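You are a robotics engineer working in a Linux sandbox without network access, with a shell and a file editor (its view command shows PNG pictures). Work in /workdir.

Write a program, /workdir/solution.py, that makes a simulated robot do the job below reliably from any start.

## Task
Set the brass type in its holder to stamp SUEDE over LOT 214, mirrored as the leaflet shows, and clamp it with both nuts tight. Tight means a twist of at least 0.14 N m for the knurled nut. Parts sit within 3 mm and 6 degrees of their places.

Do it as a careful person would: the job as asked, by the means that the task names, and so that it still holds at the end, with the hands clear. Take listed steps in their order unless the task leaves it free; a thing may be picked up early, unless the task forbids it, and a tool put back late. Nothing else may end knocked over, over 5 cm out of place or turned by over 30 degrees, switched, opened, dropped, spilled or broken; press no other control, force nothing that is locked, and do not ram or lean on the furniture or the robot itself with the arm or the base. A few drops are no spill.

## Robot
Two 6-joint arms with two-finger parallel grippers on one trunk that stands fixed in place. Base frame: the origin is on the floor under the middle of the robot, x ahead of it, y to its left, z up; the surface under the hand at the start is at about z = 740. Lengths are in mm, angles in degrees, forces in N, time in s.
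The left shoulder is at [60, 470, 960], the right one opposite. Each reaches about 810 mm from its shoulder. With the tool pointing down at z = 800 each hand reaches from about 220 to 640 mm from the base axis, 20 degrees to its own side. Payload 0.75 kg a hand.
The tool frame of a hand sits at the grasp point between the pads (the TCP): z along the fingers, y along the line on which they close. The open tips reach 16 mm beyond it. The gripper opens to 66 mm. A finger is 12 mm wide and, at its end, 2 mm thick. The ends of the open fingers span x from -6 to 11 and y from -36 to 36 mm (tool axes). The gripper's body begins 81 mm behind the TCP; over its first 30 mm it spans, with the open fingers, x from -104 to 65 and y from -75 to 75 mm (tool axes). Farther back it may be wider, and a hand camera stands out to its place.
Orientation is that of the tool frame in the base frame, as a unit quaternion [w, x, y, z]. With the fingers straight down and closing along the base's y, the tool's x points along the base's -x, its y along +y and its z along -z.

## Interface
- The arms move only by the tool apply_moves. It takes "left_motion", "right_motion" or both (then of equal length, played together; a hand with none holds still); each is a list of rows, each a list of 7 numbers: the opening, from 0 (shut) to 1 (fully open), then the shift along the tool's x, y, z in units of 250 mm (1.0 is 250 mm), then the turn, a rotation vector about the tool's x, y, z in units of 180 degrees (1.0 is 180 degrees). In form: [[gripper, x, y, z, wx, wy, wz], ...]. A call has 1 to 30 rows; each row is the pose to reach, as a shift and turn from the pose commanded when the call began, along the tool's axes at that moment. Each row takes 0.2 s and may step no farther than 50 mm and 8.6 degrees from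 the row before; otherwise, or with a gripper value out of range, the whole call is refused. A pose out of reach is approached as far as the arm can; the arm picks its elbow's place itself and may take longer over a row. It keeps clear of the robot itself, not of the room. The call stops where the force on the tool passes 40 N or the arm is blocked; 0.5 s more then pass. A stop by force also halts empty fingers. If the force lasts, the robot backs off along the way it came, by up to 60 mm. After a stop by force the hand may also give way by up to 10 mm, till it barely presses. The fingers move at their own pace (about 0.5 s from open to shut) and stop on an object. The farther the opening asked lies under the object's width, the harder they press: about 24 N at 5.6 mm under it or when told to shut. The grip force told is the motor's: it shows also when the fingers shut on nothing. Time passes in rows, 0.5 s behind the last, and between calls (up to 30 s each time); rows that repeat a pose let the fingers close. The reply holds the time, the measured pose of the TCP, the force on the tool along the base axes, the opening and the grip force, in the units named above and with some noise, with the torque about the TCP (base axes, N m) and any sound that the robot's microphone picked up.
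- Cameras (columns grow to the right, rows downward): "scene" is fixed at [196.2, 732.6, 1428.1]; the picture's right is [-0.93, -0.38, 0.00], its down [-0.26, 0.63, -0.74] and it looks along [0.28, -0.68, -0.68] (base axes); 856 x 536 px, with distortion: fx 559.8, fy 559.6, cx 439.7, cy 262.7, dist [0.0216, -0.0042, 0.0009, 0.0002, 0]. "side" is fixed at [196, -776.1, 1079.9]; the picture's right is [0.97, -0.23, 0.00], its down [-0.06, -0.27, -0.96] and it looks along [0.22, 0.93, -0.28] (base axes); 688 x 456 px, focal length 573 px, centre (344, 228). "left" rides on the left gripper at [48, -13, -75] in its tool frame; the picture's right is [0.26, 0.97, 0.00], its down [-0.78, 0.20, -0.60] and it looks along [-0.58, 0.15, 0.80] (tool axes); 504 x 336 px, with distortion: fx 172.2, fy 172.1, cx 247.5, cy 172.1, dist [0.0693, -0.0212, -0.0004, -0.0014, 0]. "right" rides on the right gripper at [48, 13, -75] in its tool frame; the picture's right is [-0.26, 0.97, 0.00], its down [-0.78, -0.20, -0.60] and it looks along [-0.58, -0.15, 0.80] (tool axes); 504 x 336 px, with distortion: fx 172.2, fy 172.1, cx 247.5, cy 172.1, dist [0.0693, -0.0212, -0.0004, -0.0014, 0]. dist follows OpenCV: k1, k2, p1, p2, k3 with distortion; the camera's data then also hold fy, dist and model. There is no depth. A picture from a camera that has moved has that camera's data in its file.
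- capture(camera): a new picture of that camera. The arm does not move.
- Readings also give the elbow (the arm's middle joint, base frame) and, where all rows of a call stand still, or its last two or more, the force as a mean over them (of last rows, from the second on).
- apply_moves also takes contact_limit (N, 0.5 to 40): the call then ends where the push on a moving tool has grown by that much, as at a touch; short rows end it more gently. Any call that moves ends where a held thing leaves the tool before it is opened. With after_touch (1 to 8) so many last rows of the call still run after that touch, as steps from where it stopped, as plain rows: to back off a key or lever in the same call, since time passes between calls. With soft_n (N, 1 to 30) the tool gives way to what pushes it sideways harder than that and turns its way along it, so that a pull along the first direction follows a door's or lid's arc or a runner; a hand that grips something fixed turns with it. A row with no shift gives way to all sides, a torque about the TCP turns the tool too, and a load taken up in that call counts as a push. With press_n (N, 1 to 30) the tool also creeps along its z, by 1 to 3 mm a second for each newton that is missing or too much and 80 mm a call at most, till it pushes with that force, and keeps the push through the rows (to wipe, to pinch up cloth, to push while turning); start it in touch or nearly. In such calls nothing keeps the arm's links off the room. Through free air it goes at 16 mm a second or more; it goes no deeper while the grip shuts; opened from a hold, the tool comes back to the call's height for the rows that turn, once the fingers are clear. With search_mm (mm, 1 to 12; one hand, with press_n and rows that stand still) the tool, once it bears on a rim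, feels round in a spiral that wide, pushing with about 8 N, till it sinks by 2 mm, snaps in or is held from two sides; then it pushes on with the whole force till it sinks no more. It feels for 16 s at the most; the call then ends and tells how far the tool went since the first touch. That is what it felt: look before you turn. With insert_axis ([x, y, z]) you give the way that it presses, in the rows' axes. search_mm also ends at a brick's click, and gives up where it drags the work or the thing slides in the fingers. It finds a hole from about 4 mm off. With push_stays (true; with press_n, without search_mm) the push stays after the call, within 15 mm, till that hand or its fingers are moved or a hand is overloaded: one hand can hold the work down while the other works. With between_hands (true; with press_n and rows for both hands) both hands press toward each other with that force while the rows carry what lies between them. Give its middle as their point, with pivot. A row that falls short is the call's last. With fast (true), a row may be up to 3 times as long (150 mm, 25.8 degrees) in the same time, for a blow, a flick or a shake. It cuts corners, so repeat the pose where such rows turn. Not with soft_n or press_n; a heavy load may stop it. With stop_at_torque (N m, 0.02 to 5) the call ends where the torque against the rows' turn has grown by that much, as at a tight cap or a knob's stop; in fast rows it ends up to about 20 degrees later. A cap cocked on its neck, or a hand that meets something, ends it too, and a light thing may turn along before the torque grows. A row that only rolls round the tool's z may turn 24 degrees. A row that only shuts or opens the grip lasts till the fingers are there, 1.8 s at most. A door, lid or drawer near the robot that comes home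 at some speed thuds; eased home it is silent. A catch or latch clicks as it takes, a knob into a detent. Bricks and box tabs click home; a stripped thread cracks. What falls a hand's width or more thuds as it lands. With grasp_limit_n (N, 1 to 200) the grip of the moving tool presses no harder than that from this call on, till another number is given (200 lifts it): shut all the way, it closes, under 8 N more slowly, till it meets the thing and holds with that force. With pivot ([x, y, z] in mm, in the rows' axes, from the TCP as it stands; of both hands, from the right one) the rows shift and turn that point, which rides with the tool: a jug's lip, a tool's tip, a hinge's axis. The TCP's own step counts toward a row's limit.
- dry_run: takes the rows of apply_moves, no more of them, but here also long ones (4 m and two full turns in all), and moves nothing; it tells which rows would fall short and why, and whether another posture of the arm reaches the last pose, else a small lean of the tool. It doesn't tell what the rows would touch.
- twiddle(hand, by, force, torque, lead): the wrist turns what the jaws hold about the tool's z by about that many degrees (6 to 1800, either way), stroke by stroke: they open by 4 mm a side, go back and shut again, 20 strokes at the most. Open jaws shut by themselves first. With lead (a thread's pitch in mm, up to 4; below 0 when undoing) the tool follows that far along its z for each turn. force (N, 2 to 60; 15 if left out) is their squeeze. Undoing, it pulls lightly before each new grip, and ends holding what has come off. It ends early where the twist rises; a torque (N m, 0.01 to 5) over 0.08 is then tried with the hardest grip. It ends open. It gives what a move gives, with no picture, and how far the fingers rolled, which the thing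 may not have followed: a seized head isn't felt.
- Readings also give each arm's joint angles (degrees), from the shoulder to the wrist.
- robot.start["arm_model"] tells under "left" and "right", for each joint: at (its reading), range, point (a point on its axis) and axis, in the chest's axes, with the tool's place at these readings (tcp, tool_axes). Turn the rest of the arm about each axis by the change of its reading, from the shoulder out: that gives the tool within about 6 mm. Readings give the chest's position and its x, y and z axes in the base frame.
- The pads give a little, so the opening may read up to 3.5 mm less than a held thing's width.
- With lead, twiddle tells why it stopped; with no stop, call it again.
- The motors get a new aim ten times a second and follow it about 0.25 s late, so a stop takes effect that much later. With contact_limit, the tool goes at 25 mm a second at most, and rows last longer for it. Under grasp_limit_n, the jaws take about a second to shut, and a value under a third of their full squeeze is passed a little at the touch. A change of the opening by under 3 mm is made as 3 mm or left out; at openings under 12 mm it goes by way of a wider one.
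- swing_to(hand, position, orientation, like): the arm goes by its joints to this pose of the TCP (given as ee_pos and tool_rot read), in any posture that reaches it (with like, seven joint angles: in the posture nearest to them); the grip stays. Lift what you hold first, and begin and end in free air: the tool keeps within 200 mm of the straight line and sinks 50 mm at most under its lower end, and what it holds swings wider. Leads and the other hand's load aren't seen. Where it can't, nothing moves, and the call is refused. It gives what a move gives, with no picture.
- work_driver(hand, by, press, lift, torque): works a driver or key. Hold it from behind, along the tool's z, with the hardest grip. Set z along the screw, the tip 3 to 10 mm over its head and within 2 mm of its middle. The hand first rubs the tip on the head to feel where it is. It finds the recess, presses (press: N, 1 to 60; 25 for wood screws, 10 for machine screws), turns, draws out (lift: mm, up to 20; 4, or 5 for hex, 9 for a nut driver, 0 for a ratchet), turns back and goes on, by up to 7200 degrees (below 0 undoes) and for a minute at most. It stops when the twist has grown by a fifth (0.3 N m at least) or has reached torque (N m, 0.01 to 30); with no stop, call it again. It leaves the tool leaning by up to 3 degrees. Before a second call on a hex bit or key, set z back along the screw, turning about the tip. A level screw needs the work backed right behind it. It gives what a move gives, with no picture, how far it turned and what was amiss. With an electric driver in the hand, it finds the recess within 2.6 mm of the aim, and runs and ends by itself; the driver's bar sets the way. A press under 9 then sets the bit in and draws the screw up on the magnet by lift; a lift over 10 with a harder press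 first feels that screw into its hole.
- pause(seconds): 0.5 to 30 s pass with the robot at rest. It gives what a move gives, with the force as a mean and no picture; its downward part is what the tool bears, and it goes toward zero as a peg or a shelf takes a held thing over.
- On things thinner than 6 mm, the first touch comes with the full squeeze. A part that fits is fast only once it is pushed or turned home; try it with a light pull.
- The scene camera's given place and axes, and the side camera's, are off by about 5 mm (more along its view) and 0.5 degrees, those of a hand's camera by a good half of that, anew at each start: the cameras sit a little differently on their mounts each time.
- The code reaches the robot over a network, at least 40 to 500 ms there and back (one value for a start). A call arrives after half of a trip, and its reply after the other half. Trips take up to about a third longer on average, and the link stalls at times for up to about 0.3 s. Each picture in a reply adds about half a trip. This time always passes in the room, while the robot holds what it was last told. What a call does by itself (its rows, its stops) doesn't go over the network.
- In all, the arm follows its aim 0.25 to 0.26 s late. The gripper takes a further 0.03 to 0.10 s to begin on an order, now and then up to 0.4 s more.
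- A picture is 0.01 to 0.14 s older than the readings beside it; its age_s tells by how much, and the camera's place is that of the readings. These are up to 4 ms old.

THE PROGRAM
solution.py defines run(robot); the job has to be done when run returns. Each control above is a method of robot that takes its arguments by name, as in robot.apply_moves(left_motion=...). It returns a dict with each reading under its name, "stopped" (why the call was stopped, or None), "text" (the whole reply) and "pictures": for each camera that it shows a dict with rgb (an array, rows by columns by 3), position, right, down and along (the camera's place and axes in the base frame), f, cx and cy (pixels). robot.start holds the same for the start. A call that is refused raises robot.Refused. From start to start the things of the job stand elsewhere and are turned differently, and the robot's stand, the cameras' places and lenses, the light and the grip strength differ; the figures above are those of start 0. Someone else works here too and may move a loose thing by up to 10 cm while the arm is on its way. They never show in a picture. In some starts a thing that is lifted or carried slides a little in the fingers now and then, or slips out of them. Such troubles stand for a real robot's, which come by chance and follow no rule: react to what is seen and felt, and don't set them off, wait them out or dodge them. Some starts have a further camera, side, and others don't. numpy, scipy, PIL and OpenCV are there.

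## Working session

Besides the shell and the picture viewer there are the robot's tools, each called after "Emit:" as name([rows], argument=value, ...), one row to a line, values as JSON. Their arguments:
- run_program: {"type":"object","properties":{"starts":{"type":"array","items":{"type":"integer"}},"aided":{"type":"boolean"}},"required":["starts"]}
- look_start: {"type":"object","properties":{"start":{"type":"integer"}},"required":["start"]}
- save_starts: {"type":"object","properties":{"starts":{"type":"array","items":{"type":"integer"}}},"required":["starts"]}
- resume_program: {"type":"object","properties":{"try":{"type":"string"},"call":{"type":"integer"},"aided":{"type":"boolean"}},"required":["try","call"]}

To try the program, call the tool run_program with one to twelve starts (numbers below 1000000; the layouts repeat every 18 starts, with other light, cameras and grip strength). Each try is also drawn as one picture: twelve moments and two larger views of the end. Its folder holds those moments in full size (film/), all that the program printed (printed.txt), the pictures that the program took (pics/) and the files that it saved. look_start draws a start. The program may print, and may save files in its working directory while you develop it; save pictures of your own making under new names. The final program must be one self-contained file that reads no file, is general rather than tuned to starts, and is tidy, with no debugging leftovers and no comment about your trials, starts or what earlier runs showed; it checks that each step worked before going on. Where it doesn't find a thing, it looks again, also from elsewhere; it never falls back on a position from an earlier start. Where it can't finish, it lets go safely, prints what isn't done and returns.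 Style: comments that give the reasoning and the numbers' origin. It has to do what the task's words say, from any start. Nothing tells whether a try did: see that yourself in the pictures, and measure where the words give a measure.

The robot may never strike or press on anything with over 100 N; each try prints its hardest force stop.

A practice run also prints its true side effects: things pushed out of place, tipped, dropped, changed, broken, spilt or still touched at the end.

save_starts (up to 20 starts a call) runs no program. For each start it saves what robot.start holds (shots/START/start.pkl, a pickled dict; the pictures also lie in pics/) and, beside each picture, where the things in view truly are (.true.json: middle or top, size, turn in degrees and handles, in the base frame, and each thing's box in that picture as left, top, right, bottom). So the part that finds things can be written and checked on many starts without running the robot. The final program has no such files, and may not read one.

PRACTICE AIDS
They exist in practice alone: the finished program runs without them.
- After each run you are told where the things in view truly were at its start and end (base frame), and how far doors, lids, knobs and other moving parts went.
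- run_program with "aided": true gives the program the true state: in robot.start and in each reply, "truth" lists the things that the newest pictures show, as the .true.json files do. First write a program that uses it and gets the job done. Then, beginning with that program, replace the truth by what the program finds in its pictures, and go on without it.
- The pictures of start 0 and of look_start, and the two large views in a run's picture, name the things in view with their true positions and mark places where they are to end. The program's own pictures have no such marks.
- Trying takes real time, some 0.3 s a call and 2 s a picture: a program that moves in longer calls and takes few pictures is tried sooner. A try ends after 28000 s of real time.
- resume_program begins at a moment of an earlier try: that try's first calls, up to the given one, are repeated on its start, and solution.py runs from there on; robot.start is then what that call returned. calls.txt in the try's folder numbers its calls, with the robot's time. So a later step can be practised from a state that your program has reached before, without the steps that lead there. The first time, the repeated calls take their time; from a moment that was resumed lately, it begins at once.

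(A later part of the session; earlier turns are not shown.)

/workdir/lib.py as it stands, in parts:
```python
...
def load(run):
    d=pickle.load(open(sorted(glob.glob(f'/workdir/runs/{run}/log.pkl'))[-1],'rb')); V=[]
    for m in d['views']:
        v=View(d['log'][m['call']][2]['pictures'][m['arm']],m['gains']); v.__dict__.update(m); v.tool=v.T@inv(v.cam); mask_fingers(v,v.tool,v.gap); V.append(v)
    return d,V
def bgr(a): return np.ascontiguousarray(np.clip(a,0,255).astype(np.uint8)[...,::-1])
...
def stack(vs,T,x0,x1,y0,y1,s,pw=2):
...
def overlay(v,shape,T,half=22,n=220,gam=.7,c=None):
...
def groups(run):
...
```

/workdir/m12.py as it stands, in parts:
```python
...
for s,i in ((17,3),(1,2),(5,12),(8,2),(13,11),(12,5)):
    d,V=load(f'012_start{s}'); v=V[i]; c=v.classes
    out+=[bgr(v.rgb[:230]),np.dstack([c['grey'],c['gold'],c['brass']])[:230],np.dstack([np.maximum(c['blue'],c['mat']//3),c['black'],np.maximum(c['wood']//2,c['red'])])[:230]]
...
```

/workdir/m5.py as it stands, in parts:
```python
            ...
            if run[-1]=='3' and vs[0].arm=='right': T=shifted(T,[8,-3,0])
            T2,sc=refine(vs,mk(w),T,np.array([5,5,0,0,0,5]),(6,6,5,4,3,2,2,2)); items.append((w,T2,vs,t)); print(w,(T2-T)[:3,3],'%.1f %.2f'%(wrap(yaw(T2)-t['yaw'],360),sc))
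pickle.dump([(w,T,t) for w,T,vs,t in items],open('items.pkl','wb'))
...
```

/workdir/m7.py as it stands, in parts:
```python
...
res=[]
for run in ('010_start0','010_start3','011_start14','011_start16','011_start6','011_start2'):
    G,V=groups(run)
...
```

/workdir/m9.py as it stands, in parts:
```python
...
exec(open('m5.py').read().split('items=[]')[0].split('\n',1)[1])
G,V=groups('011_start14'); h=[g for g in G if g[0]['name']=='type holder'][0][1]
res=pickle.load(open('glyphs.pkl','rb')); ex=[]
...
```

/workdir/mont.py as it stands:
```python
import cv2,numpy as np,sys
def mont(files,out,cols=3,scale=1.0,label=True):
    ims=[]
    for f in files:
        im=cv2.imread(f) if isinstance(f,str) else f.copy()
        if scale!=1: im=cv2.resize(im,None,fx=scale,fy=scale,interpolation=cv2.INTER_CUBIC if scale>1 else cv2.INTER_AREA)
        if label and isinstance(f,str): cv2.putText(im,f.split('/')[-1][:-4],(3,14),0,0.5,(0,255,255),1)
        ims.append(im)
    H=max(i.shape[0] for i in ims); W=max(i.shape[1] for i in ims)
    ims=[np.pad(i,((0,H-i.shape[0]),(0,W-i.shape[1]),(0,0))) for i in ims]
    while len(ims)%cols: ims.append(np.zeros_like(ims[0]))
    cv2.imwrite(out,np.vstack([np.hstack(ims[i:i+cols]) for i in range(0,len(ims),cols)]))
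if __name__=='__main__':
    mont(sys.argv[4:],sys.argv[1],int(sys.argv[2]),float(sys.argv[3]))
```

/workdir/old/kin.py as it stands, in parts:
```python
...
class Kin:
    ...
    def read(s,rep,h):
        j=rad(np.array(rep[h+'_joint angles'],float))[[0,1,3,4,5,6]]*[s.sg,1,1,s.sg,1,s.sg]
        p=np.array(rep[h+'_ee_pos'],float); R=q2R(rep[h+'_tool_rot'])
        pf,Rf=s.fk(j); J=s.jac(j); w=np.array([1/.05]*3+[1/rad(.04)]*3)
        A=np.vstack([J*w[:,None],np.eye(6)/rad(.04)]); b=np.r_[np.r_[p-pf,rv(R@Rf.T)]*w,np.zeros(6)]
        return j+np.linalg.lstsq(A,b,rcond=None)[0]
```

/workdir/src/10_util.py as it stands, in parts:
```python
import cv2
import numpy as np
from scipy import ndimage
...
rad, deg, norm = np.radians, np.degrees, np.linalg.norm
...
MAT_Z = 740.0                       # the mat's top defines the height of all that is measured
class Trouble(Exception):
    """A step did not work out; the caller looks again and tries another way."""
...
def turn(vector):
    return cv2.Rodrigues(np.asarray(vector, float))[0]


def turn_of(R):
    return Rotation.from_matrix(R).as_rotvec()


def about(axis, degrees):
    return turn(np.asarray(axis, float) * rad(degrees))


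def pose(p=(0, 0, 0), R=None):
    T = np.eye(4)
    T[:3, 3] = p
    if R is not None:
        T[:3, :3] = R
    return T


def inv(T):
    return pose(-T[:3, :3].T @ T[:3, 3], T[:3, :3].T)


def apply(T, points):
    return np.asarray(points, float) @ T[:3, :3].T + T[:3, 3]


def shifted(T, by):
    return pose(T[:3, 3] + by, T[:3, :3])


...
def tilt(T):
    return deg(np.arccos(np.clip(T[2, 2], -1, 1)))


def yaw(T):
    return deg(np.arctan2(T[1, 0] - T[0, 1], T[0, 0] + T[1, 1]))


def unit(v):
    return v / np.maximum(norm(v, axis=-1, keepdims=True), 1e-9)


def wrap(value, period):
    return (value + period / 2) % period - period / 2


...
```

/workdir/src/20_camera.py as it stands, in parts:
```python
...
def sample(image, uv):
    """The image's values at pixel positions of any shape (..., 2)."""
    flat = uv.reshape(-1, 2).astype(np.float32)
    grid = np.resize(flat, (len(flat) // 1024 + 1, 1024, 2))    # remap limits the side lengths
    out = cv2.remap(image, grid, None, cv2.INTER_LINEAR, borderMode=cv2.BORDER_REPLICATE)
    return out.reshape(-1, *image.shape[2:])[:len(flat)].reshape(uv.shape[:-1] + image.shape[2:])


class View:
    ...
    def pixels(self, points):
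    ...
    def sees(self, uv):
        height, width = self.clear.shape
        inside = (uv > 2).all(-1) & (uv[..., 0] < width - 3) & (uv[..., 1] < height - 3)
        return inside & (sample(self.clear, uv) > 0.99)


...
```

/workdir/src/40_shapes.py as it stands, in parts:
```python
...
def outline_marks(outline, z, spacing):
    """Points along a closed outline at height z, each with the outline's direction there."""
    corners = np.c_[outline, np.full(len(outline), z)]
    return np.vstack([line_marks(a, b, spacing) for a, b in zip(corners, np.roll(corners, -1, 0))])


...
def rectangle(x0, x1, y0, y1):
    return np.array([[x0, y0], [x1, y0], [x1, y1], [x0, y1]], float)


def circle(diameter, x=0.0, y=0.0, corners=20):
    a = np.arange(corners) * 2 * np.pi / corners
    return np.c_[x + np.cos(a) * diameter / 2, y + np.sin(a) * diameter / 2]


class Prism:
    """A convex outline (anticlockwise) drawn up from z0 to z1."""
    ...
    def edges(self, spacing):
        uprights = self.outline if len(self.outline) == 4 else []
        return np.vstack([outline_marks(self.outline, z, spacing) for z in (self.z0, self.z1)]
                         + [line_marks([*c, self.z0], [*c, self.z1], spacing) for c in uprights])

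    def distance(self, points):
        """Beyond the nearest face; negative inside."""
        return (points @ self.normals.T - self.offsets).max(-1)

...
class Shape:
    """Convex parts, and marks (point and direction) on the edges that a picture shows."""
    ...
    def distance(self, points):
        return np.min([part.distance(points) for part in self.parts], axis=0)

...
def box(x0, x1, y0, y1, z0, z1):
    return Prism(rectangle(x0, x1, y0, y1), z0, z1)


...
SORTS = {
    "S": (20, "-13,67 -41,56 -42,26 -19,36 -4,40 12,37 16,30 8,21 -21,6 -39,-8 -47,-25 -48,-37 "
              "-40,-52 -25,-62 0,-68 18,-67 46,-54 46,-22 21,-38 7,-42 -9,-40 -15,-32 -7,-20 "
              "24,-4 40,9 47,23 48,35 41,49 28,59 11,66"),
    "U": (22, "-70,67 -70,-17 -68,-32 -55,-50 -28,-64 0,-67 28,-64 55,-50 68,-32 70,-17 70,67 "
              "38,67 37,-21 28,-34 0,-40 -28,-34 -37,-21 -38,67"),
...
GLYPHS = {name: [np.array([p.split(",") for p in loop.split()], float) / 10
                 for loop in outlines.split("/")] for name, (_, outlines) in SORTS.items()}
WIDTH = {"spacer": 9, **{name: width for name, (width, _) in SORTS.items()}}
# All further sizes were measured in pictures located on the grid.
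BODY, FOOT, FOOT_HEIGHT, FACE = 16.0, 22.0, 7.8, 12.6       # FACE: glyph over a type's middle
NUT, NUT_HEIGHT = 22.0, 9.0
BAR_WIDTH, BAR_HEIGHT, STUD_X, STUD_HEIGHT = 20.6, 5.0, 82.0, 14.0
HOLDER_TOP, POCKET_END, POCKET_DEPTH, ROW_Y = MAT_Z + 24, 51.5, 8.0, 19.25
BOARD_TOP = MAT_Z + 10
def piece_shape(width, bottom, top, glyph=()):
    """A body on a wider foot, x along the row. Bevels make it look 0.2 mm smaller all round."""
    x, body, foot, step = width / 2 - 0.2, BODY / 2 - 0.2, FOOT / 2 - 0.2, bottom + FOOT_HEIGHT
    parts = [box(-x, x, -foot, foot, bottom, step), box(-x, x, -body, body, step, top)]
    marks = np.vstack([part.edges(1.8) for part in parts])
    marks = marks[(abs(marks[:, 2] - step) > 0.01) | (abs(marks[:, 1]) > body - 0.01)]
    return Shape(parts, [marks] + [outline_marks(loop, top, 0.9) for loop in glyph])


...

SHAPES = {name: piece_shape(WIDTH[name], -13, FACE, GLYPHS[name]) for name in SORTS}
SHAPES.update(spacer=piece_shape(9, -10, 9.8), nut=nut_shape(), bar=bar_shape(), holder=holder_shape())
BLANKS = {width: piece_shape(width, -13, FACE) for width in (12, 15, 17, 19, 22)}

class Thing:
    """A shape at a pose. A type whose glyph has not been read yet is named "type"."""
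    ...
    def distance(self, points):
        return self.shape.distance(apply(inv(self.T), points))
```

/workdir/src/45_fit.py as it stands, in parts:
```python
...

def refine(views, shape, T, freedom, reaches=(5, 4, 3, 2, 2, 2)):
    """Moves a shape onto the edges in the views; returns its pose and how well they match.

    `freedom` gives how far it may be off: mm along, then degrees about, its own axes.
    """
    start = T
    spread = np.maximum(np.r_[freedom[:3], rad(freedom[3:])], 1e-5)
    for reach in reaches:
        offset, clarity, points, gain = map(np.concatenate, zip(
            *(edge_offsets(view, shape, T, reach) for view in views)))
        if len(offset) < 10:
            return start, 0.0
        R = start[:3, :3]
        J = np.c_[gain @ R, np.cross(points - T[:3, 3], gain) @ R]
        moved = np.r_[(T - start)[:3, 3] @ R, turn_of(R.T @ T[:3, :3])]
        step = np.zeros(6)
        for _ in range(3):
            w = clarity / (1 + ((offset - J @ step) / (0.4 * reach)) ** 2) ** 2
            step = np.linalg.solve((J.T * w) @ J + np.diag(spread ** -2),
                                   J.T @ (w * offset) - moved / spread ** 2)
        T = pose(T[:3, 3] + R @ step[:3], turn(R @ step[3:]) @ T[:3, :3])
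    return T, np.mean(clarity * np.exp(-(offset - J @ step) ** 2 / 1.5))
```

View /workdir/v/a.png

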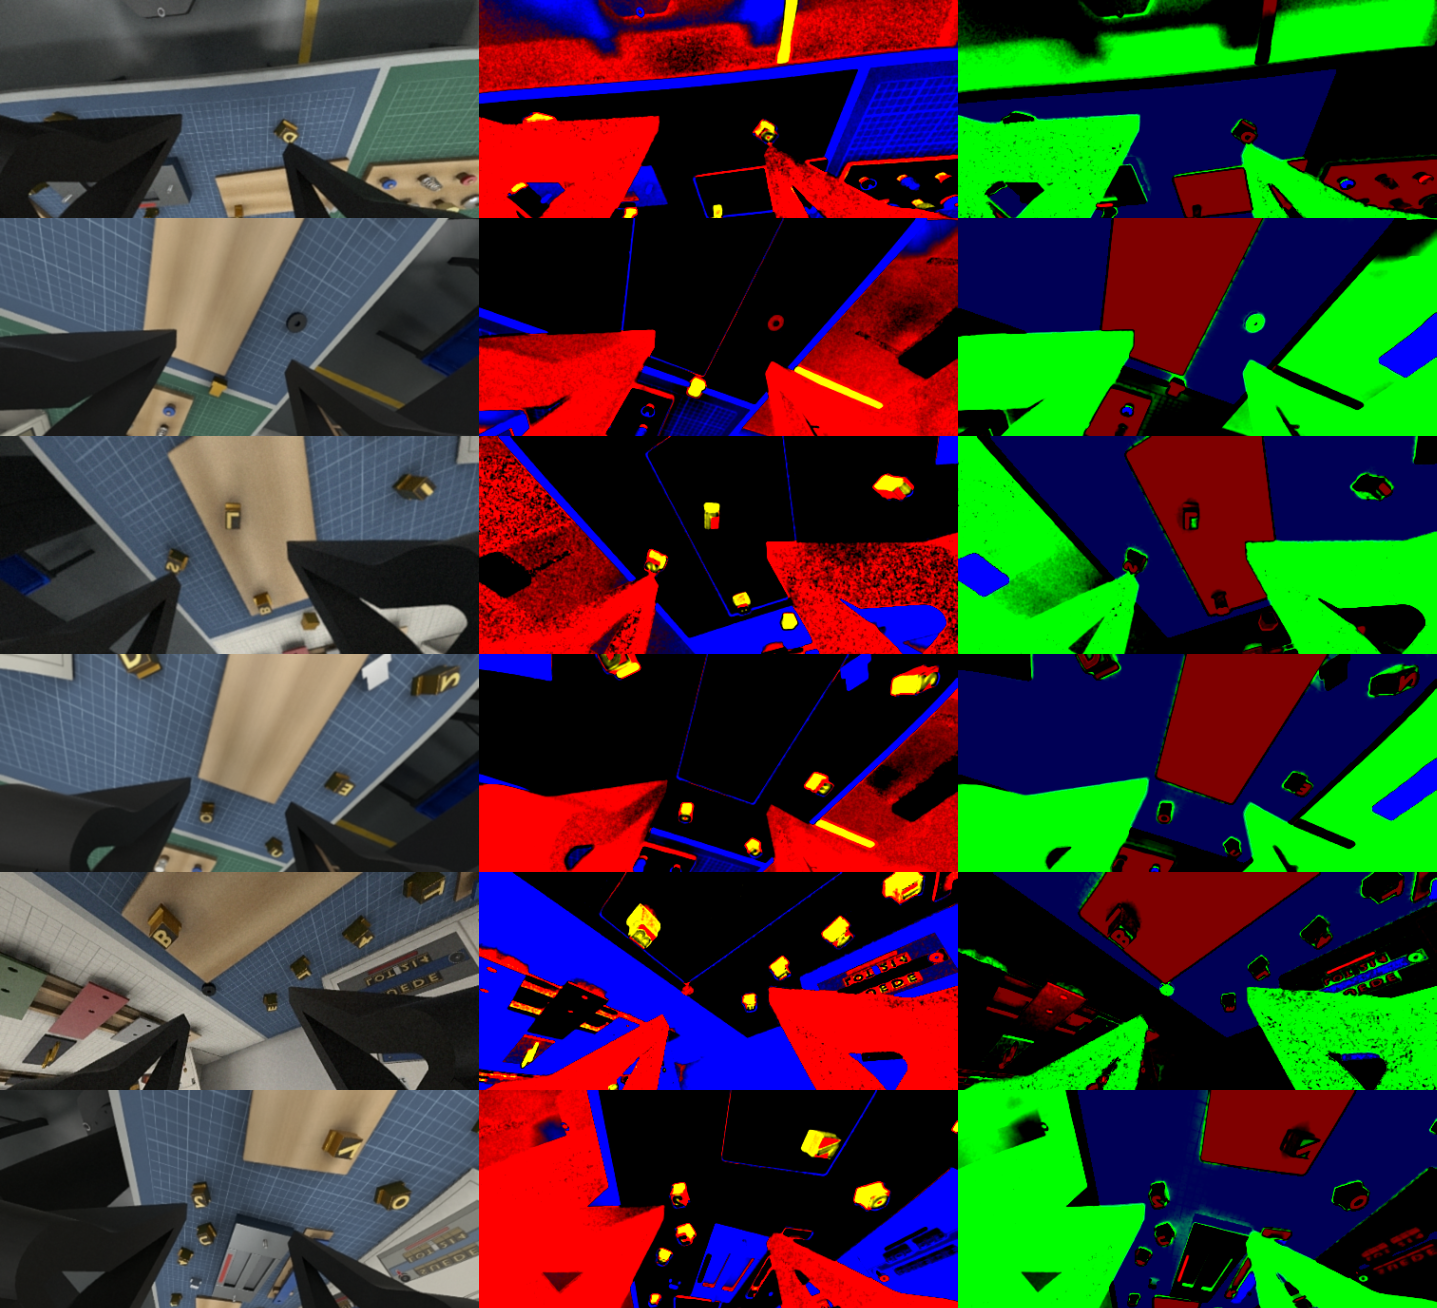

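```bash
cd /workdir && cat > src/50_find.py <<'E'


# ---------------------------------------------------------------- finding things from above

class Plan:
    """A raster over the table; rows run along y, columns along x."""

    def __init__(self, low, high, cell):
        self.cell = cell
        self.xy = np.stack(np.meshgrid(*(np.arange(a, b, cell) for a, b in zip(low, high))), -1)

    def at_height(self, z):
        return np.dstack([self.xy, np.full(self.xy.shape[:2], z)])

    def painted(self, views, material, z, screen=None):
        """The share of a material at height z; near and steep views count most."""
        points, total, weight = self.at_height(z), 0, 1e-12
        for view in views:
            uv, sight = view.pixels(points), view.eye - points
            w = view.sees(uv) * (100 * sight[..., 2] / (sight ** 2).sum(-1)) ** 4
            if screen:
                w *= ~screen.hides(points.reshape(-1, 3), view.eye).reshape(w.shape)
            total, weight = total + w * sample(view.classes[material], uv), weight + w
        return (total / weight / 255).astype(np.float32)

    def mean_over(self, shares, outline):
        """For each cell, the mean of the shares within an outline about it."""
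        half = int(abs(outline).max() / self.cell) + 1
        kernel = np.zeros((2 * half + 1, 2 * half + 1), np.uint8)
        cv2.fillPoly(kernel, [np.int32((outline / self.cell + half) * 16)], 1, shift=4)
        return cv2.filter2D(shares, -1, np.float32(kernel / kernel.sum()), borderType=cv2.BORDER_CONSTANT)

    def best_place(self, patches, yaws, allowed, z):
        """The pose at which patches (shares, weight, x0, x1, y0, y1) sum highest, and that sum."""
        best = -np.inf, None
        for degrees in yaws:
            R = about(Z, degrees)
            score = allowed * sum(weight * self.mean_over(shares, rectangle(*span) @ R[:2, :2].T)
                                  for shares, weight, *span in patches)
            if score.max() > best[0]:
                best = score.max(), pose([*self.xy.reshape(-1, 2)[score.argmax()], z], R)
        return best[::-1]

    def spots(self, shares, allowed, least):
        """Places, best first, where a patch the size of a piece stands out from its surroundings."""
        inner, middle, outer = (self.mean_over(shares, circle(d)) for d in (16, 40, 50))
        score = allowed * (inner - (outer * 50 ** 2 - middle * 40 ** 2) / (50 ** 2 - 40 ** 2))
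        score = cv2.GaussianBlur(score, (0, 0), 3 / self.cell)
        peaks = (score > least) & (score == ndimage.maximum_filter(score, int(24 / self.cell)))
        return list(self.xy[peaks][np.argsort(-score[peaks])])


def windows(image, size):
    """All size x size cuts of a square image, one to a row, and each one's offset in cells."""
    cuts = np.lib.stride_tricks.sliding_window_view(image, (size, size))
    steps = np.arange(len(cuts)) - (len(cuts) - 1) / 2
    return np.float32(cuts.reshape(-1, size * size)), np.stack(np.meshgrid(steps, steps), -1).reshape(-1, 2)


def square(size, cell):
    steps = (np.arange(size) - (size - 1) / 2) * cell
    return np.dstack([*np.meshgrid(steps, steps), np.zeros((size, size))])


# ---- types, by their glyphs

def face_picture(views, T, size, cell):
    """How pale the plane of a type's face is, averaged over the views that show it."""
    points, total, weight = apply(T, square(size, cell) + FACE * Z), 0, 1e-9
    for view in views:
        uv, sight = view.pixels(points), view.eye - T[:3, 3]
        w = view.sees(uv) * max(100 * sight @ T[:3, 2] / (sight @ sight), 0) ** 4
        total, weight = total + w * (sample(view.rgb, uv) @ [0, 1, -0.6]), weight + w
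    return total / weight


@functools.lru_cache(None)
def stencil(name, degrees, size, cell):
    """A glyph with zero mean and unit norm over its face, and that face."""
    R, drawn = about(Z, degrees)[:2, :2], []
    for loops in (GLYPHS[name], [rectangle(0.9 - WIDTH[name] / 2, WIDTH[name] / 2 - 0.9, -7.3, 7.3)]):
        fine = np.zeros((6 * size, 6 * size), np.float32)
        cv2.fillPoly(fine, [np.int32((loop @ R.T / cell + size / 2) * 6) for loop in loops], 1)
        drawn.append(cv2.resize(cv2.GaussianBlur(fine, (0, 0), 2 / cell), (size, size),
                                interpolation=cv2.INTER_AREA).ravel())
    glyph, face = drawn[0], np.float32(drawn[1] > 0.5)
    return unit((glyph - glyph @ face / face.sum()) * face), face


def likeness(cuts, choices, size, cell):
    """Correlation of each cut with each (name, degrees); faint pictures count less."""
    glyphs, faces = (np.array(a).T for a in zip(*(stencil(*c, size, cell) for c in choices)))
    area = faces.sum(0)
    return cuts @ glyphs / np.sqrt(cuts ** 2 @ faces - (cuts @ faces) ** 2 / area + 5 ** 2 * area)


def glyph_match(views, name, T):
    return likeness(face_picture(views, T, 56, 0.4).reshape(1, -1), [(name, 0)], 56, 0.4).item()


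def read_face(views, T, yaws, freedom):
    """The type whose face lies in the plane of T's and within 9 mm of it, scored by its glyph."""
    choices = [(name, degrees) for name in SORTS for degrees in yaws]
    cuts, offsets = windows(face_picture(views, T, 56, 0.75), 32)
    scores = likeness(cuts, choices, 32, 0.75)
    found = []
    for k in np.argsort(-scores.max(0))[:6]:
        name, degrees = choices[k]
        guess = T @ pose([*offsets[scores[:, k].argmax()] * 0.75, 0], about(Z, degrees))
        for flip in (0, 180) if name == "S" else (0,):      # an S nearly fits upside down
            fitted = refine(views, SHAPES[name], guess @ pose(R=about(Z, flip)), freedom, (3, 2, 2, 2))[0]
            found.append(Thing(name, fitted, score=glyph_match(views, name, fitted)))
    return max(found, key=lambda thing: thing.score)


# ---- anything in any posture, by its outline

def resting_ups(shape):
    """The directions, in its own axes, that point up when a shape lies on a flat top."""
    if len(shape.parts) == 1:
        return [Z, X]
    foot, body = shape.parts
    return [Z, X, unit(np.array([0, body.z1 - foot.z1, -(FOOT - BODY) / 2])), -Z]


def resting(shape, up, xy, ground, degrees=0):
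    """The pose with that direction up and the lowest point on the ground."""
    axis = np.cross(up, Z) if abs(up[2]) < 0.999 else X
    R = about(Z, degrees) @ turn(unit(axis) * np.arccos(np.clip(up[2], -1, 1)))
    return pose([*xy, ground - (shape.corners @ up).min()], R)


def leaning_ups(shape):
    """Further directions, about 22 degrees apart; a half turn about z changes no outline."""
    if len(shape.parts) == 1:
        return [about(Y, a) @ Z for a in (22, 45, 68)]
    return [about(Z, b) @ about(Y, a) @ Z for a, count in ((22, 3), (45, 6), (68, 8), (90, 8), (112, 8), (135, 4))
            for b in np.arange(count) * 180 / count]


def outline_scores(views, shape, material, poses):
    """How well each pose's outline, shifted by up to 10 mm, covers the material; and the shifts."""
    centre, size, cell, scores = poses[0][:3, 3], 48, 1.25, 0
    corners = [np.array([apply(T, part.corners) for T in poses]) for part in shape.parts]
    bar = 0.3 if material == "grey" else 0.5        # the spacer's sides mirror the mat
    for view in views:
        uv, eye = view.pixels(square(size + 16, cell) + centre), view.eye - centre
        shares = (sample(view.classes[material], uv) / 255 - bar) * view.sees(uv)
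        cuts, offsets = windows(shares * unit(eye)[2], size)
        drawn = np.zeros((len(poses), size, size), np.uint8)
        for part in corners:
            sight = part - view.eye
            flat = (eye[:2] - sight[..., :2] * eye[2] / sight[..., 2:]) / cell + (size - 1) / 2
            for canvas, points in zip(drawn, np.int32(flat * 16)):
                cv2.fillConvexPoly(canvas, cv2.convexHull(points), 1, shift=4)
        scores = scores + cuts @ np.float32(drawn.reshape(len(poses), -1).T)
    return scores, offsets * cell


def find_posture(views, name, xy, grounds):
    """A nut, the spacer or an unread type near xy, however it lies; scored by its edges."""
    shapes = list(BLANKS.values()) if name == "type" else [SHAPES[name]]
    material = {"type": "brass", "spacer": "grey", "nut": "black"}[name]
    typical, found = shapes[len(shapes) // 2], []
    for ups, keep in ((resting_ups(typical), 5), (leaning_ups(typical), 4)):
        level = len(ups) == len(resting_ups(typical))
        poses = [resting(typical, up, xy, ground, degrees)
                 for ground in grounds for up in ups for degrees in range(0, 360, 15)]
        scores, offsets = outline_scores(views, typical, material, poses)
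        chosen = []
        for k in np.argsort(-scores.max(0)):
            guess = shifted(poses[k], [*offsets[scores[:, k].argmax()], 0])
            if all(abs(guess[:3, :3] - T[:3, :3])[:, 2].max() > 0.3 or abs(guess[2, 3] - T[2, 3]) > 8
                   or (name != "nut" and abs(guess[:3, 0] @ T[:3, 0]) < 0.92) for T in chosen):
                chosen.append(guess)
                if len(chosen) == keep:
                    break
        for guess, shape in itertools.product(chosen, shapes):
            up = guess[2, :3]
            guess = shifted(guess, Z * ((typical.corners @ up).min() - (shape.corners @ up).min()))
            T, score = refine(views, shape, guess, FLAT if level else LOOSE, axes=np.eye(3))
            found.append(Thing(name, T, shape, score * (1 if level else 0.85)))
    return max(found, key=lambda thing: thing.score)
E
python3 - <<'E'
s=open('/workdir/src/45_fit.py').read()
s=s.replace('''def refine(views, shape, T, freedom, reaches=(5, 4, 3, 2, 2, 2)):''','''# How far a pose may be off: mm along three axes, then degrees about them.
FLAT, LOOSE = (4, 4, 0.1, 0.1, 0.1, 12), (4, 4, 3, 12, 12, 12)


def refine(views, shape, T, freedom, reaches=(6, 5, 4, 3, 2, 2), axes=None):''')
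s=s.replace('''    """Moves a shape onto the edges in the views; returns its pose and how well they match.

    `freedom` gives how far it may be off: mm along, then degrees about, its own axes.
    """
    start = T
''','''    """Moves a shape onto the edges in the views; returns its pose and how well they match.

    `freedom` counts in the shape's own axes unless others are given.
    """
    start, R = T, T[:3, :3] if axes is None else axes
''')
s=s.replace("        R = start[:3, :3]\n","")
s=s.replace("turn_of(R.T @ T[:3, :3])]","turn_of(T[:3, :3] @ start[:3, :3].T) @ R]")
open('/workdir/src/45_fit.py','w').write(s)
s=open('/workdir/src/10_util.py').read()
s=s.replace("import cv2\n","import functools\nimport itertools\n\nimport cv2\n",1)
s=s.replace("    return Rotation.from_matrix(R).as_rotvec()","    return Rotation.from_matrix(R).as_rotvec()")
open('/workdir/src/10_util.py','w').write(s)
s=open('/workdir/src/40_shapes.py').read()
s=s.replace('''        return self.shape.distance(apply(inv(self.T), points))
''','''        return self.shape.distance(apply(inv(self.T), points))

    def hides(self, points, eye):
        return self.shape.hides(apply(inv(self.T), points), apply(inv(self.T), eye))
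''')
open('/workdir/src/40_shapes.py','w').write(s)
E
cat > m13.py <<'E'
from lib import *
out=[]
for run in sys.argv[1:]:
    G,V=groups(run)
    for t,c,vs in G:
        if not vs or t['size'][0]>100: continue
        if not (t['tilt'] or t['name']=='spacer block'): continue
        name={'brass type':'type','spacer block':'spacer','knurled nut':'nut'}[t['name']]
        vs=sorted(vs,key=lambda v:norm(v.eye-c))[:3]
        t0=time.time(); th=find_posture(vs,name,c[:2],[740,750])
        print(run,name,t['size'][0],t['tilt'],t['yaw'],len(vs),'-> w %.0f tilt %.0f yaw %.0f'%(np.ptp(th.shape.corners[:,0]),tilt(th.T),deg(np.arctan2(th.T[1,0],th.T[0,0]))),th.at-c,'%.2f'%th.score,'%.1fs'%(time.time()-t0))
        out+=([overlay(v,th.shape,th.T,24,160) for v in vs]+[np.zeros((160,160,3),np.uint8)]*2)[:3]
    del G,V
mont(out,'v/a.png',9,1)
E
python3 m13.py 012_start{17,1,5,8,13,12} 010_start0 011_start{16,6,2}
```

```text
012_start17 type 22.0 33 -142.0 3 -> w 19 tilt 32 yaw -142 [ 1.19 -2.06 -0.23] 0.36 0.6s
012_start17 spacer 9.0 0 -104.0 3 -> w 9 tilt 0 yaw 76 [ 2.15 -1.34 -0.05] 0.51 0.2s
012_start1 type 16.0 90 2.0 2 -> w 15 tilt 90 yaw -139 [ 1.74  0.63 -0.7 ] 0.54 0.4s
012_start1 spacer 9.0 0 -103.0 3 -> w 9 tilt 0 yaw 76 [ 0.99  1.08 -0.05] 0.47 0.2s
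012_start1 type 15.0 90 150.0 3 -> w 15 tilt 90 yaw 59 [ 1.94  0.93 -0.63] 0.54 0.6s
012_start5 type 19.0 99 158.0 3 -> w 19 tilt 100 yaw -22 [-3.05 -2.07 -0.2 ] 0.40 0.6s
012_start5 spacer 9.0 0 -102.0 3 -> w 9 tilt 0 yaw 79 [-3.14 -1.65 -0.01] 0.39 0.2s
012_start8 spacer 9.0 90 143.0 3 -> w 9 tilt 90 yaw -14 [-2.69 -2.13  0.31] 0.53 0.2s
012_start13 spacer 9.0 0 8.0 3 -> w 9 tilt 0 yaw 7 [ 4.76 -1.72 -0.02] 0.54 0.2s
012_start12 spacer 9.0 0 -100.0 3 -> w 9 tilt 0 yaw 80 [ 4.9  -0.45 -0.03] 0.62 0.3s
012_start12 type 12.0 90 -64.0 2 -> w 12 tilt 90 yaw -78 [ 3.89 -0.38 -0.2 ] 0.34 0.5s
010_start0 spacer 9.0 104 -131.0 3 -> w 9 tilt 104 yaw 49 [-0.32  1.03 -0.05] 0.53 0.2s
010_start0 nut 22.0 50 -118.0 3 -> w 22 tilt 53 yaw -78 [-0.6   0.45 -0.79] 0.45 0.1s
011_start16 spacer 9.0 0 96.0 3 -> w 9 tilt 0 yaw 96 [-10.74  -3.59   0.01] 0.59 0.2s
011_start16 type 17.0 90 73.0 3 -> w 17 tilt 90 yaw 70 [-10.55  -3.63   0.33] 0.54 0.6s
011_start6 type 20.0 90 172.0 3 -> w 19 tilt 90 yaw 165 [-4.65 -1.51 -0.66] 0.38 0.6s
011_start6 spacer 9.0 0 -42.0 3 -> w 9 tilt 0 yaw 137 [-4.04 -2.04 -0.02] 0.61 0.2s
011_start6 nut 22.0 90 -166.0 3 -> w 22 tilt 90 yaw 106 [-3.73 -1.87  0.8 ] 0.51 0.1s
011_start2 type 19.0 99 -70.0 3 -> w 19 tilt 100 yaw 110 [-2.84  2.46 -0.21] 0.50 0.4s
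```

View /workdir/v/a.png

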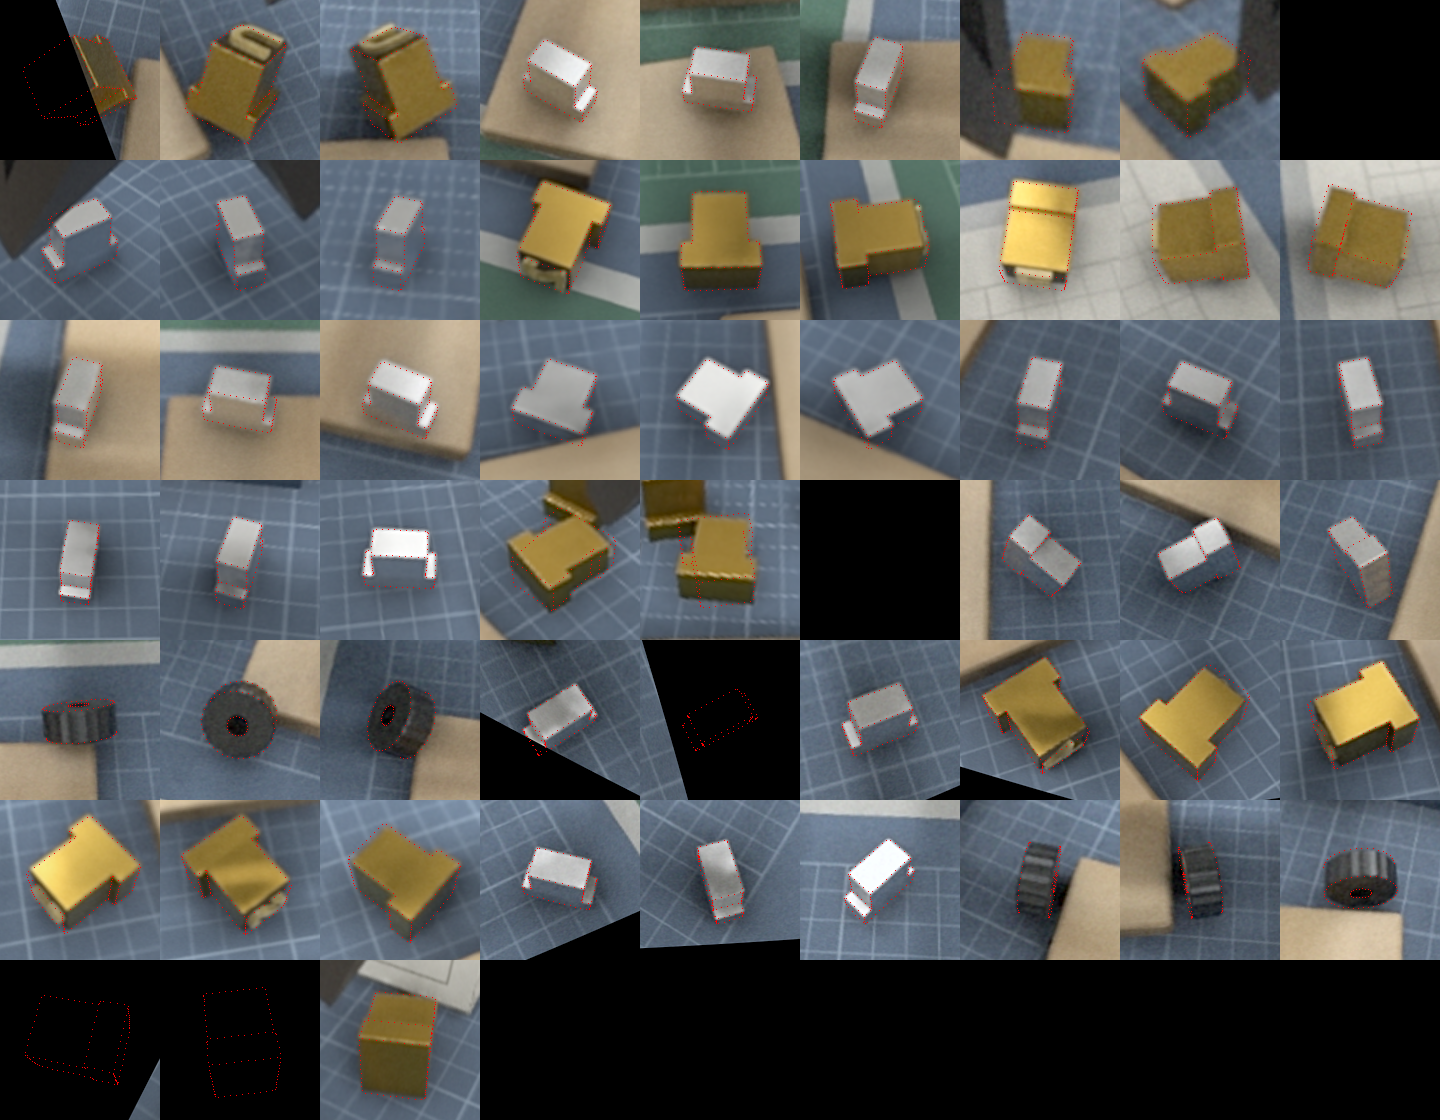

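```bash
cd /workdir && python3 - <<'E'
s=open('/workdir/src/40_shapes.py').read()
s=s.replace("[outline_marks(loop, top, 0.9) for loop in glyph]","[outline_marks(loop, FACE, 0.9) for loop in glyph]")
open('/workdir/src/40_shapes.py','w').write(s)
E
cat > m14.py <<'E'
from lib import *
items=[];sp=[];nuts=[]
for run in ('010_start0','010_start3','012_start12','012_start13'):
    G,V=groups(run)
    for t,c,vs in G:
        if t['name']=='brass type' and len(vs)>=3 and not t['tilt']:
            t0=time.time(); th=read_face(vs,pose([*c[:2],c[2]]),range(0,360,10),FLAT); print(th.name,t['size'][0],'%.2f %.1f %.1fs'%(th.score,wrap(yaw(th.T)-t['yaw'],360),time.time()-t0),end=' | '); items.append((th,vs))
            if th.name=='S': print('flip',glyph_match(vs,'S',refine(vs,SHAPES['S'],th.T@pose(R=about(Z,180)),FLAT)[0]))
        if t['name']=='spacer block' and vs and not t['tilt']: sp.append((find_posture(vs,'spacer',c[:2],[740]),vs))
        if t['name']=='knurled nut' and vs and not t['tilt']: nuts.append((find_posture(vs,'nut',c[:2],[c[2]-4.5 if 0 else round((c[2]-4)/10)*10]),vs))
    if run=='010_start0': hv=[g for g in G if g[0]['name']=='type holder'][0]
print()
for top in (10,10.5,11,11.5,12): print(top,'%.3f'%np.mean([refine(vs,piece_shape(WIDTH[th.name],-13,top),th.T,FLAT,(2,))[1] for th,vs in items]),end='; ')
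print('spacer')
for top in (9,9.5,10,10.5): print(top,'%.3f'%np.mean([refine(vs,piece_shape(9,-10,top),th.T,FLAT,(2,))[1] for th,vs in sp]),end='; ')
print('glyph z',np.round([refine(vs,Shape(SHAPES[th.name].parts,[outline_marks(l,FACE,.9) for l in GLYPHS[th.name]]),th.T,(2,2,2,.1,.1,3),(2,2,2))[0][2,3]-th.T[2,3] for th,vs in items],2))
print('nut z',[(round(th.score,2),round(refine(vs,th.shape,th.T,(2,2,2,.1,.1,.1),(2,2,2))[0][2,3]-th.T[2,3],2)) for th,vs in nuts])
t,c,vs=hv
H,sc=refine(vs,SHAPES['holder'],pose([*c[:2],764],about(Z,t['yaw']))@pose([0,4,0]),(5,5,2,.01,.01,3)); print(H[:3,3]-c,sc)
im=stack(vs,H,-105,105,-50,50,.15,4)[...,1]
def ed(p,x0,sg):
    g=abs(np.gradient(cv2.GaussianBlur(p[:,None],(0,0),1.5)[:,0])); from scipy.signal import find_peaks
    return np.round(x0+sg*.15*(find_peaks(g,height=1.0,distance=4)[0]+.5),2)
print('y edges',ed(im[:,500:900].mean(1),50,-1)); print('x edges',ed(np.r_[im[150:230],im[430:500]].mean(0),-105,1))
for x in (-82,82):
    S=Shape([Prism(circle(5.6,x,corners=12),0,14)],[outline_marks(circle(5.4,x),14,.7)]); T,sc=refine(vs,S,H,(2,2,2,.001,.001,.001),(3,2,2,2)); print('stud',(inv(H)@T)[:3,3],sc)
E
python3 m14.py
```

```text
S 20.0 0.97 0.7 0.3s | flip 0.9587040229177508
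E 19.0 0.98 -0.1 0.1s | L 15.0 0.98 0.1 0.1s | O 18.0 0.98 0.7 0.1s | 2 15.0 0.98 -0.7 0.1s | 4 17.0 0.98 0.0 0.1s | S 20.0 0.97 0.0 0.1s | flip 0.9575827760776993
U 22.0 0.98 -0.4 0.1s | E 19.0 0.98 -0.8 0.1s | L 15.0 0.98 -0.3 0.1s | O 18.0 0.98 -0.4 0.1s | T 16.0 0.98 0.4 0.1s | 2 15.0 0.98 -0.8 0.1s | 1 12.0 0.99 -0.1 0.1s | 4 17.0 0.98 0.2 0.1s | 
10 0.562; 10.5 0.562; 11 0.555; 11.5 0.548; 12 0.533; spacer
9 0.553; 9.5 0.572; 10 0.574; 10.5 0.556; glyph z [0.14 0.14 0.22 0.16 0.12 0.14 0.01 0.16 0.11 0.18 0.2  0.09 0.12 0.11 0.09]
nut z [(np.float64(0.36), np.float64(-0.59)), (np.float64(0.67), np.float64(-0.43)), (np.float64(0.25), np.float64(-1.01))]
[0.25 4.18 4.64] 0.5618555192646139
y edges [ 39.42  31.02  27.42  24.72  12.12   9.12   7.33  -7.52 -11.88 -26.72 -29.27 -31.38 -35.58 -42.77 -45.62]
x edges [-103.72  -97.72  -52.12  -50.02  -47.03  -44.78   -3.67   35.92   50.17   51.97   74.62   77.17   97.28]
stud [-0.31 -0.48 -0.22] 0.37626015285931824
stud [ 0.27  0.01 -0.88] 0.4392478747396221
```

```bash
cd /workdir && python3 - <<'E'
s=open('/workdir/src/40_shapes.py').read()
s=s.replace("22.0, 7.8, 12.6 ","22.0, 7.8, 12.7 ").replace("MAT_Z + 24, 51.5, 8.0, 19.25","MAT_Z + 23.7, 51.7, 8.0, 19.3")
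s=s.replace("piece_shape(WIDTH[name], -13, FACE, GLYPHS[name])","piece_shape(WIDTH[name], -13, 10.6, GLYPHS[name])").replace("piece_shape(width, -13, FACE)","piece_shape(width, -13, 10.6)")
s=s.replace("unit(np.array([0, body.z1","unit(np.array([0, body.z1")
open('/workdir/src/40_shapes.py','w').write(s)
E
cat > src/55_layout.py <<'E'


# ---------------------------------------------------------------- the bench's layout

def leaflet_shape():
    """An A3 sheet leaning back on its stand, as a wedge from its front edge; x runs along it."""
    wedge = Prism(np.array([[0.0, 0], [140, 0], [140, 300], [95, 300]]), -213, 213)
    return Shape([wedge], [wedge.edges(50)])


class Layout:
    """The mat and what stays where it is on it, found in pictures from above."""

    def __init__(self, views):
        eyes = np.array([view.eye for view in views])
        plan = Plan(eyes.min(0)[:2] - [120, 200], eyes.max(0)[:2] + [420, 200], 2.0)
        x, y = plan.xy.transpose(2, 0, 1)

        mat = plan.painted(views, "mat", MAT_Z)
        parts, _ = ndimage.label(ndimage.binary_opening(mat > 0.6, iterations=2))
        areas = np.bincount(parts.ravel())
        cells = plan.xy[(areas[parts] > 0.1 * areas[1:].max(initial=0)) & (parts > 0)]
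        if len(cells) < 10000:
            raise Trouble("the mat is not in view")
        self.low, self.high = np.percentile(cells, [0.3, 99.7], axis=0) + [[-1], [1]]
        self.middle = (self.low + self.high) / 2
        on_mat = (abs(plan.xy - self.middle) < (self.high - self.low) / 2).all(-1)

        # The leaflet's white front edge is 420 mm long, with mat before it and at both ends.
        paper = plan.painted(views, "grey", MAT_Z + 3)
        front, score = plan.best_place(
            [(paper, 1, 0, 14, -210, 210), (paper, -1, -12, 0, -210, 210),
             (paper, -0.25, 0, 14, 210, 230), (paper, -0.25, 0, 14, -230, -210)],
            np.arange(-15, 15.1), on_mat & (x > self.middle[0]), MAT_Z)
        if score < 0.4:
            raise Trouble("the leaflet is not in view")
        self.leaflet = Thing("leaflet", front @ pose(R=about(X, 90)), leaflet_shape())
        self.front = front

        wood = plan.painted(views, "wood", BOARD_TOP, self.leaflet)
        self.boards = []
        for side in (1, -1):
            T, score = plan.best_place([(wood, 1, -55, 55, -106, 106)], np.arange(-15, 15.1),
                                       on_mat & ((y - self.middle[1]) * side > 0), BOARD_TOP)
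            if score > 0.6:
                board = box(-55, 55, -106, 106, MAT_Z - BOARD_TOP, 0)
                shape = Shape([board], [outline_marks(board.outline, 0, 5)])
                self.boards.append(Thing("board", refine(views, shape, T, FLAT)[0], shape))

    def workspace(self, plan, beyond=0):
        """The cells on the mat, or just beside it, that the leaflet leaves free."""
        local = apply(inv(self.front), plan.at_height(MAT_Z))
        return ((plan.xy > self.low - [8, beyond]).all(-1) & (plan.xy < self.high + [0, beyond]).all(-1)
                & ((local[..., 0] < -5) | (abs(local[..., 1]) > 216)))

    def grounds(self, xy):
        """The heights on which something at xy may rest."""
        nearest = min([board.shape.parts[0].distance(apply(inv(board.T), [*xy, BOARD_TOP - 5]) * [.1, .1, 1])
                       for board in self.boards], default=99)
        return [MAT_Z, BOARD_TOP]

    def find_holder(self, views):
        plan = Plan(self.low, self.high, 2.0)
        red, grey = (plan.painted(views, name, HOLDER_TOP, self.leaflet) for name in ("red", "grey"))
        T, score = plan.best_place([(red, 1, -40, 40, -43, -35), (grey, 0.5, -95, 95, -30, 38)],
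                                   range(0, 360, 5), self.workspace(plan), HOLDER_TOP)
        T, match = refine(views, SHAPES["holder"], T, FLAT)
        return Thing("holder", T, score=match) if score > 0.6 else None

    def find_bar(self, views):
        plan = Plan(self.low, self.high, 2.0)
        z = MAT_Z + 18.5                # on its rest
        blue = plan.painted(views, "blue", z, self.leaflet)
        T, score = plan.best_place([(blue, 2, -95, 95, -10, 10), (blue, -1, -105, 105, -20, 20)],
                                   range(0, 180, 3), self.workspace(plan), z)
        T, match = refine(views, SHAPES["bar"], T, FLAT)
        return Thing("bar", T, score=match) if score > 0.4 else None
E
cat > m15.py <<'E'
from lib import *
out=[]
for s in (17,1,5,8,13,12):
    d,V=load(f'012_start{s}'); V=[v for v in V if not v.tag]; t0=time.time()
    L=Layout(V); t1=time.time(); H=L.find_holder(V); t2=time.time(); B=L.find_bar(V); t3=time.time()
    print(s,L.low,L.high-L.low,'front',L.front[:2,3],'%.0f'%yaw(L.front),'H',H.at,'%.1f %.2f'%(yaw(H.T),H.score),'B',B.at,'%.1f %.2f'%(yaw(B.T),B.score),'%.1f %.1f %.1f'%(t1-t0,t2-t1,t3-t2))
    sh=[]
    for a in (10,15,18,21,24,27,30):
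        im=stack(V,L.front@pose([3,0,3],about(Y,a-90)),10,150,-150,150,1.5)[...,1]; sh.append(np.hypot(*np.gradient(im)).mean())
    print('   lean',np.round(sh,2))
    plan=Plan(L.low-[40,90],L.high+[10,90],1.5); im=bgr(stack(V,pose([0,0,750]),L.low[0]-40,L.high[0]+10,L.low[1]-90,L.high[1]+90,1.5,8))
    px=lambda p:(int((p[0]-L.low[0]+40)/1.5),int((L.high[1]+90-p[1])/1.5))
    for th in L.boards+[H,B,L.leaflet]: cv2.polylines(im,[cv2.convexHull(np.array([px(p) for p in th.corners]))],True,(0,255,0))
    ok=L.workspace(plan,45); P=plan.at_height(752)
    free=ok&(H.distance(P)>6)&(B.distance(P)>12)
    for name,col,least in (('gold',(0,255,255),.12),('black',(0,0,255),.2),('grey',(255,0,255),.15)):
        sp=plan.spots(plan.painted(V,name,752,L.leaflet),free,least)
        for i,p in enumerate(sp[:20 if name=='gold' else 6]): cv2.circle(im,px(p),11,col); name!='gold' and cv2.putText(im,str(i),px(p+[18,0]),0,.4,col)
    out.append(np.ascontiguousarray(np.rot90(im)))
mont(out,'v/a.png',2,1)
E
python3 m15.py
```

```text
17 [ 343.67 -316.3 ] [470. 734.] front [686.67  50.7 ] 0 H [478.96  63.29 763.61] 91.7 0.46 B [644.65  53.62 758.52] 88.4 0.40 2.8 1.2 0.7
   lean [6.77 7.06 6.73 6.25 6.   5.79 5.61]
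1 [ 292.51 -218.02] [472. 738.] front [611.51  82.98] 2 H [394.07 123.22 763.56] 159.0 0.53 B [558.   140.72 758.46] 96.4 0.46 2.8 1.3 0.8
   lean [7.26 7.75 7.62 6.96 6.74 6.51 6.32]
5 [ 293.48 -368.  ] [472. 736.] front [626.48 -37.  ] 0 H [474.58  -4.94 763.6 ] -89.4 0.49 B [572.72  14.36 758.46] 96.1 0.44 2.5 1.2 0.8
   lean [7.4  7.86 7.62 6.95 6.68 6.42 6.29]
8 [ 243.53 -217.83] [472. 736.] front [574.53 167.17] -2 H [372.51  81.24 763.43] 0.6 0.61 B [522.67 119.57 758.44] 85.3 0.54 2.8 1.3 0.7
   lean [9.06 9.99 9.38 8.39 8.23 8.03 7.93]
13 [ 243.06 -267.92] [472. 758.] front [578.06  99.08] -1 H [406.48 110.86 763.6 ] -76.5 0.59 B [526.4  127.28 758.45] 95.7 0.50 2.8 1.3 0.8
   lean [7.91 8.69 8.81 7.65 7.31 7.11 6.94]
12 [ 292.76 -268.12] [472. 736.] front [631.76  98.88] 0 H [462.81  95.18 763.56] -90.7 0.62 B [550.1  101.14 758.41] 96.3 0.55 2.7 1.2 0.7
   lean [8.74 9.86 9.64 8.42 8.14 7.93 7.76]
```

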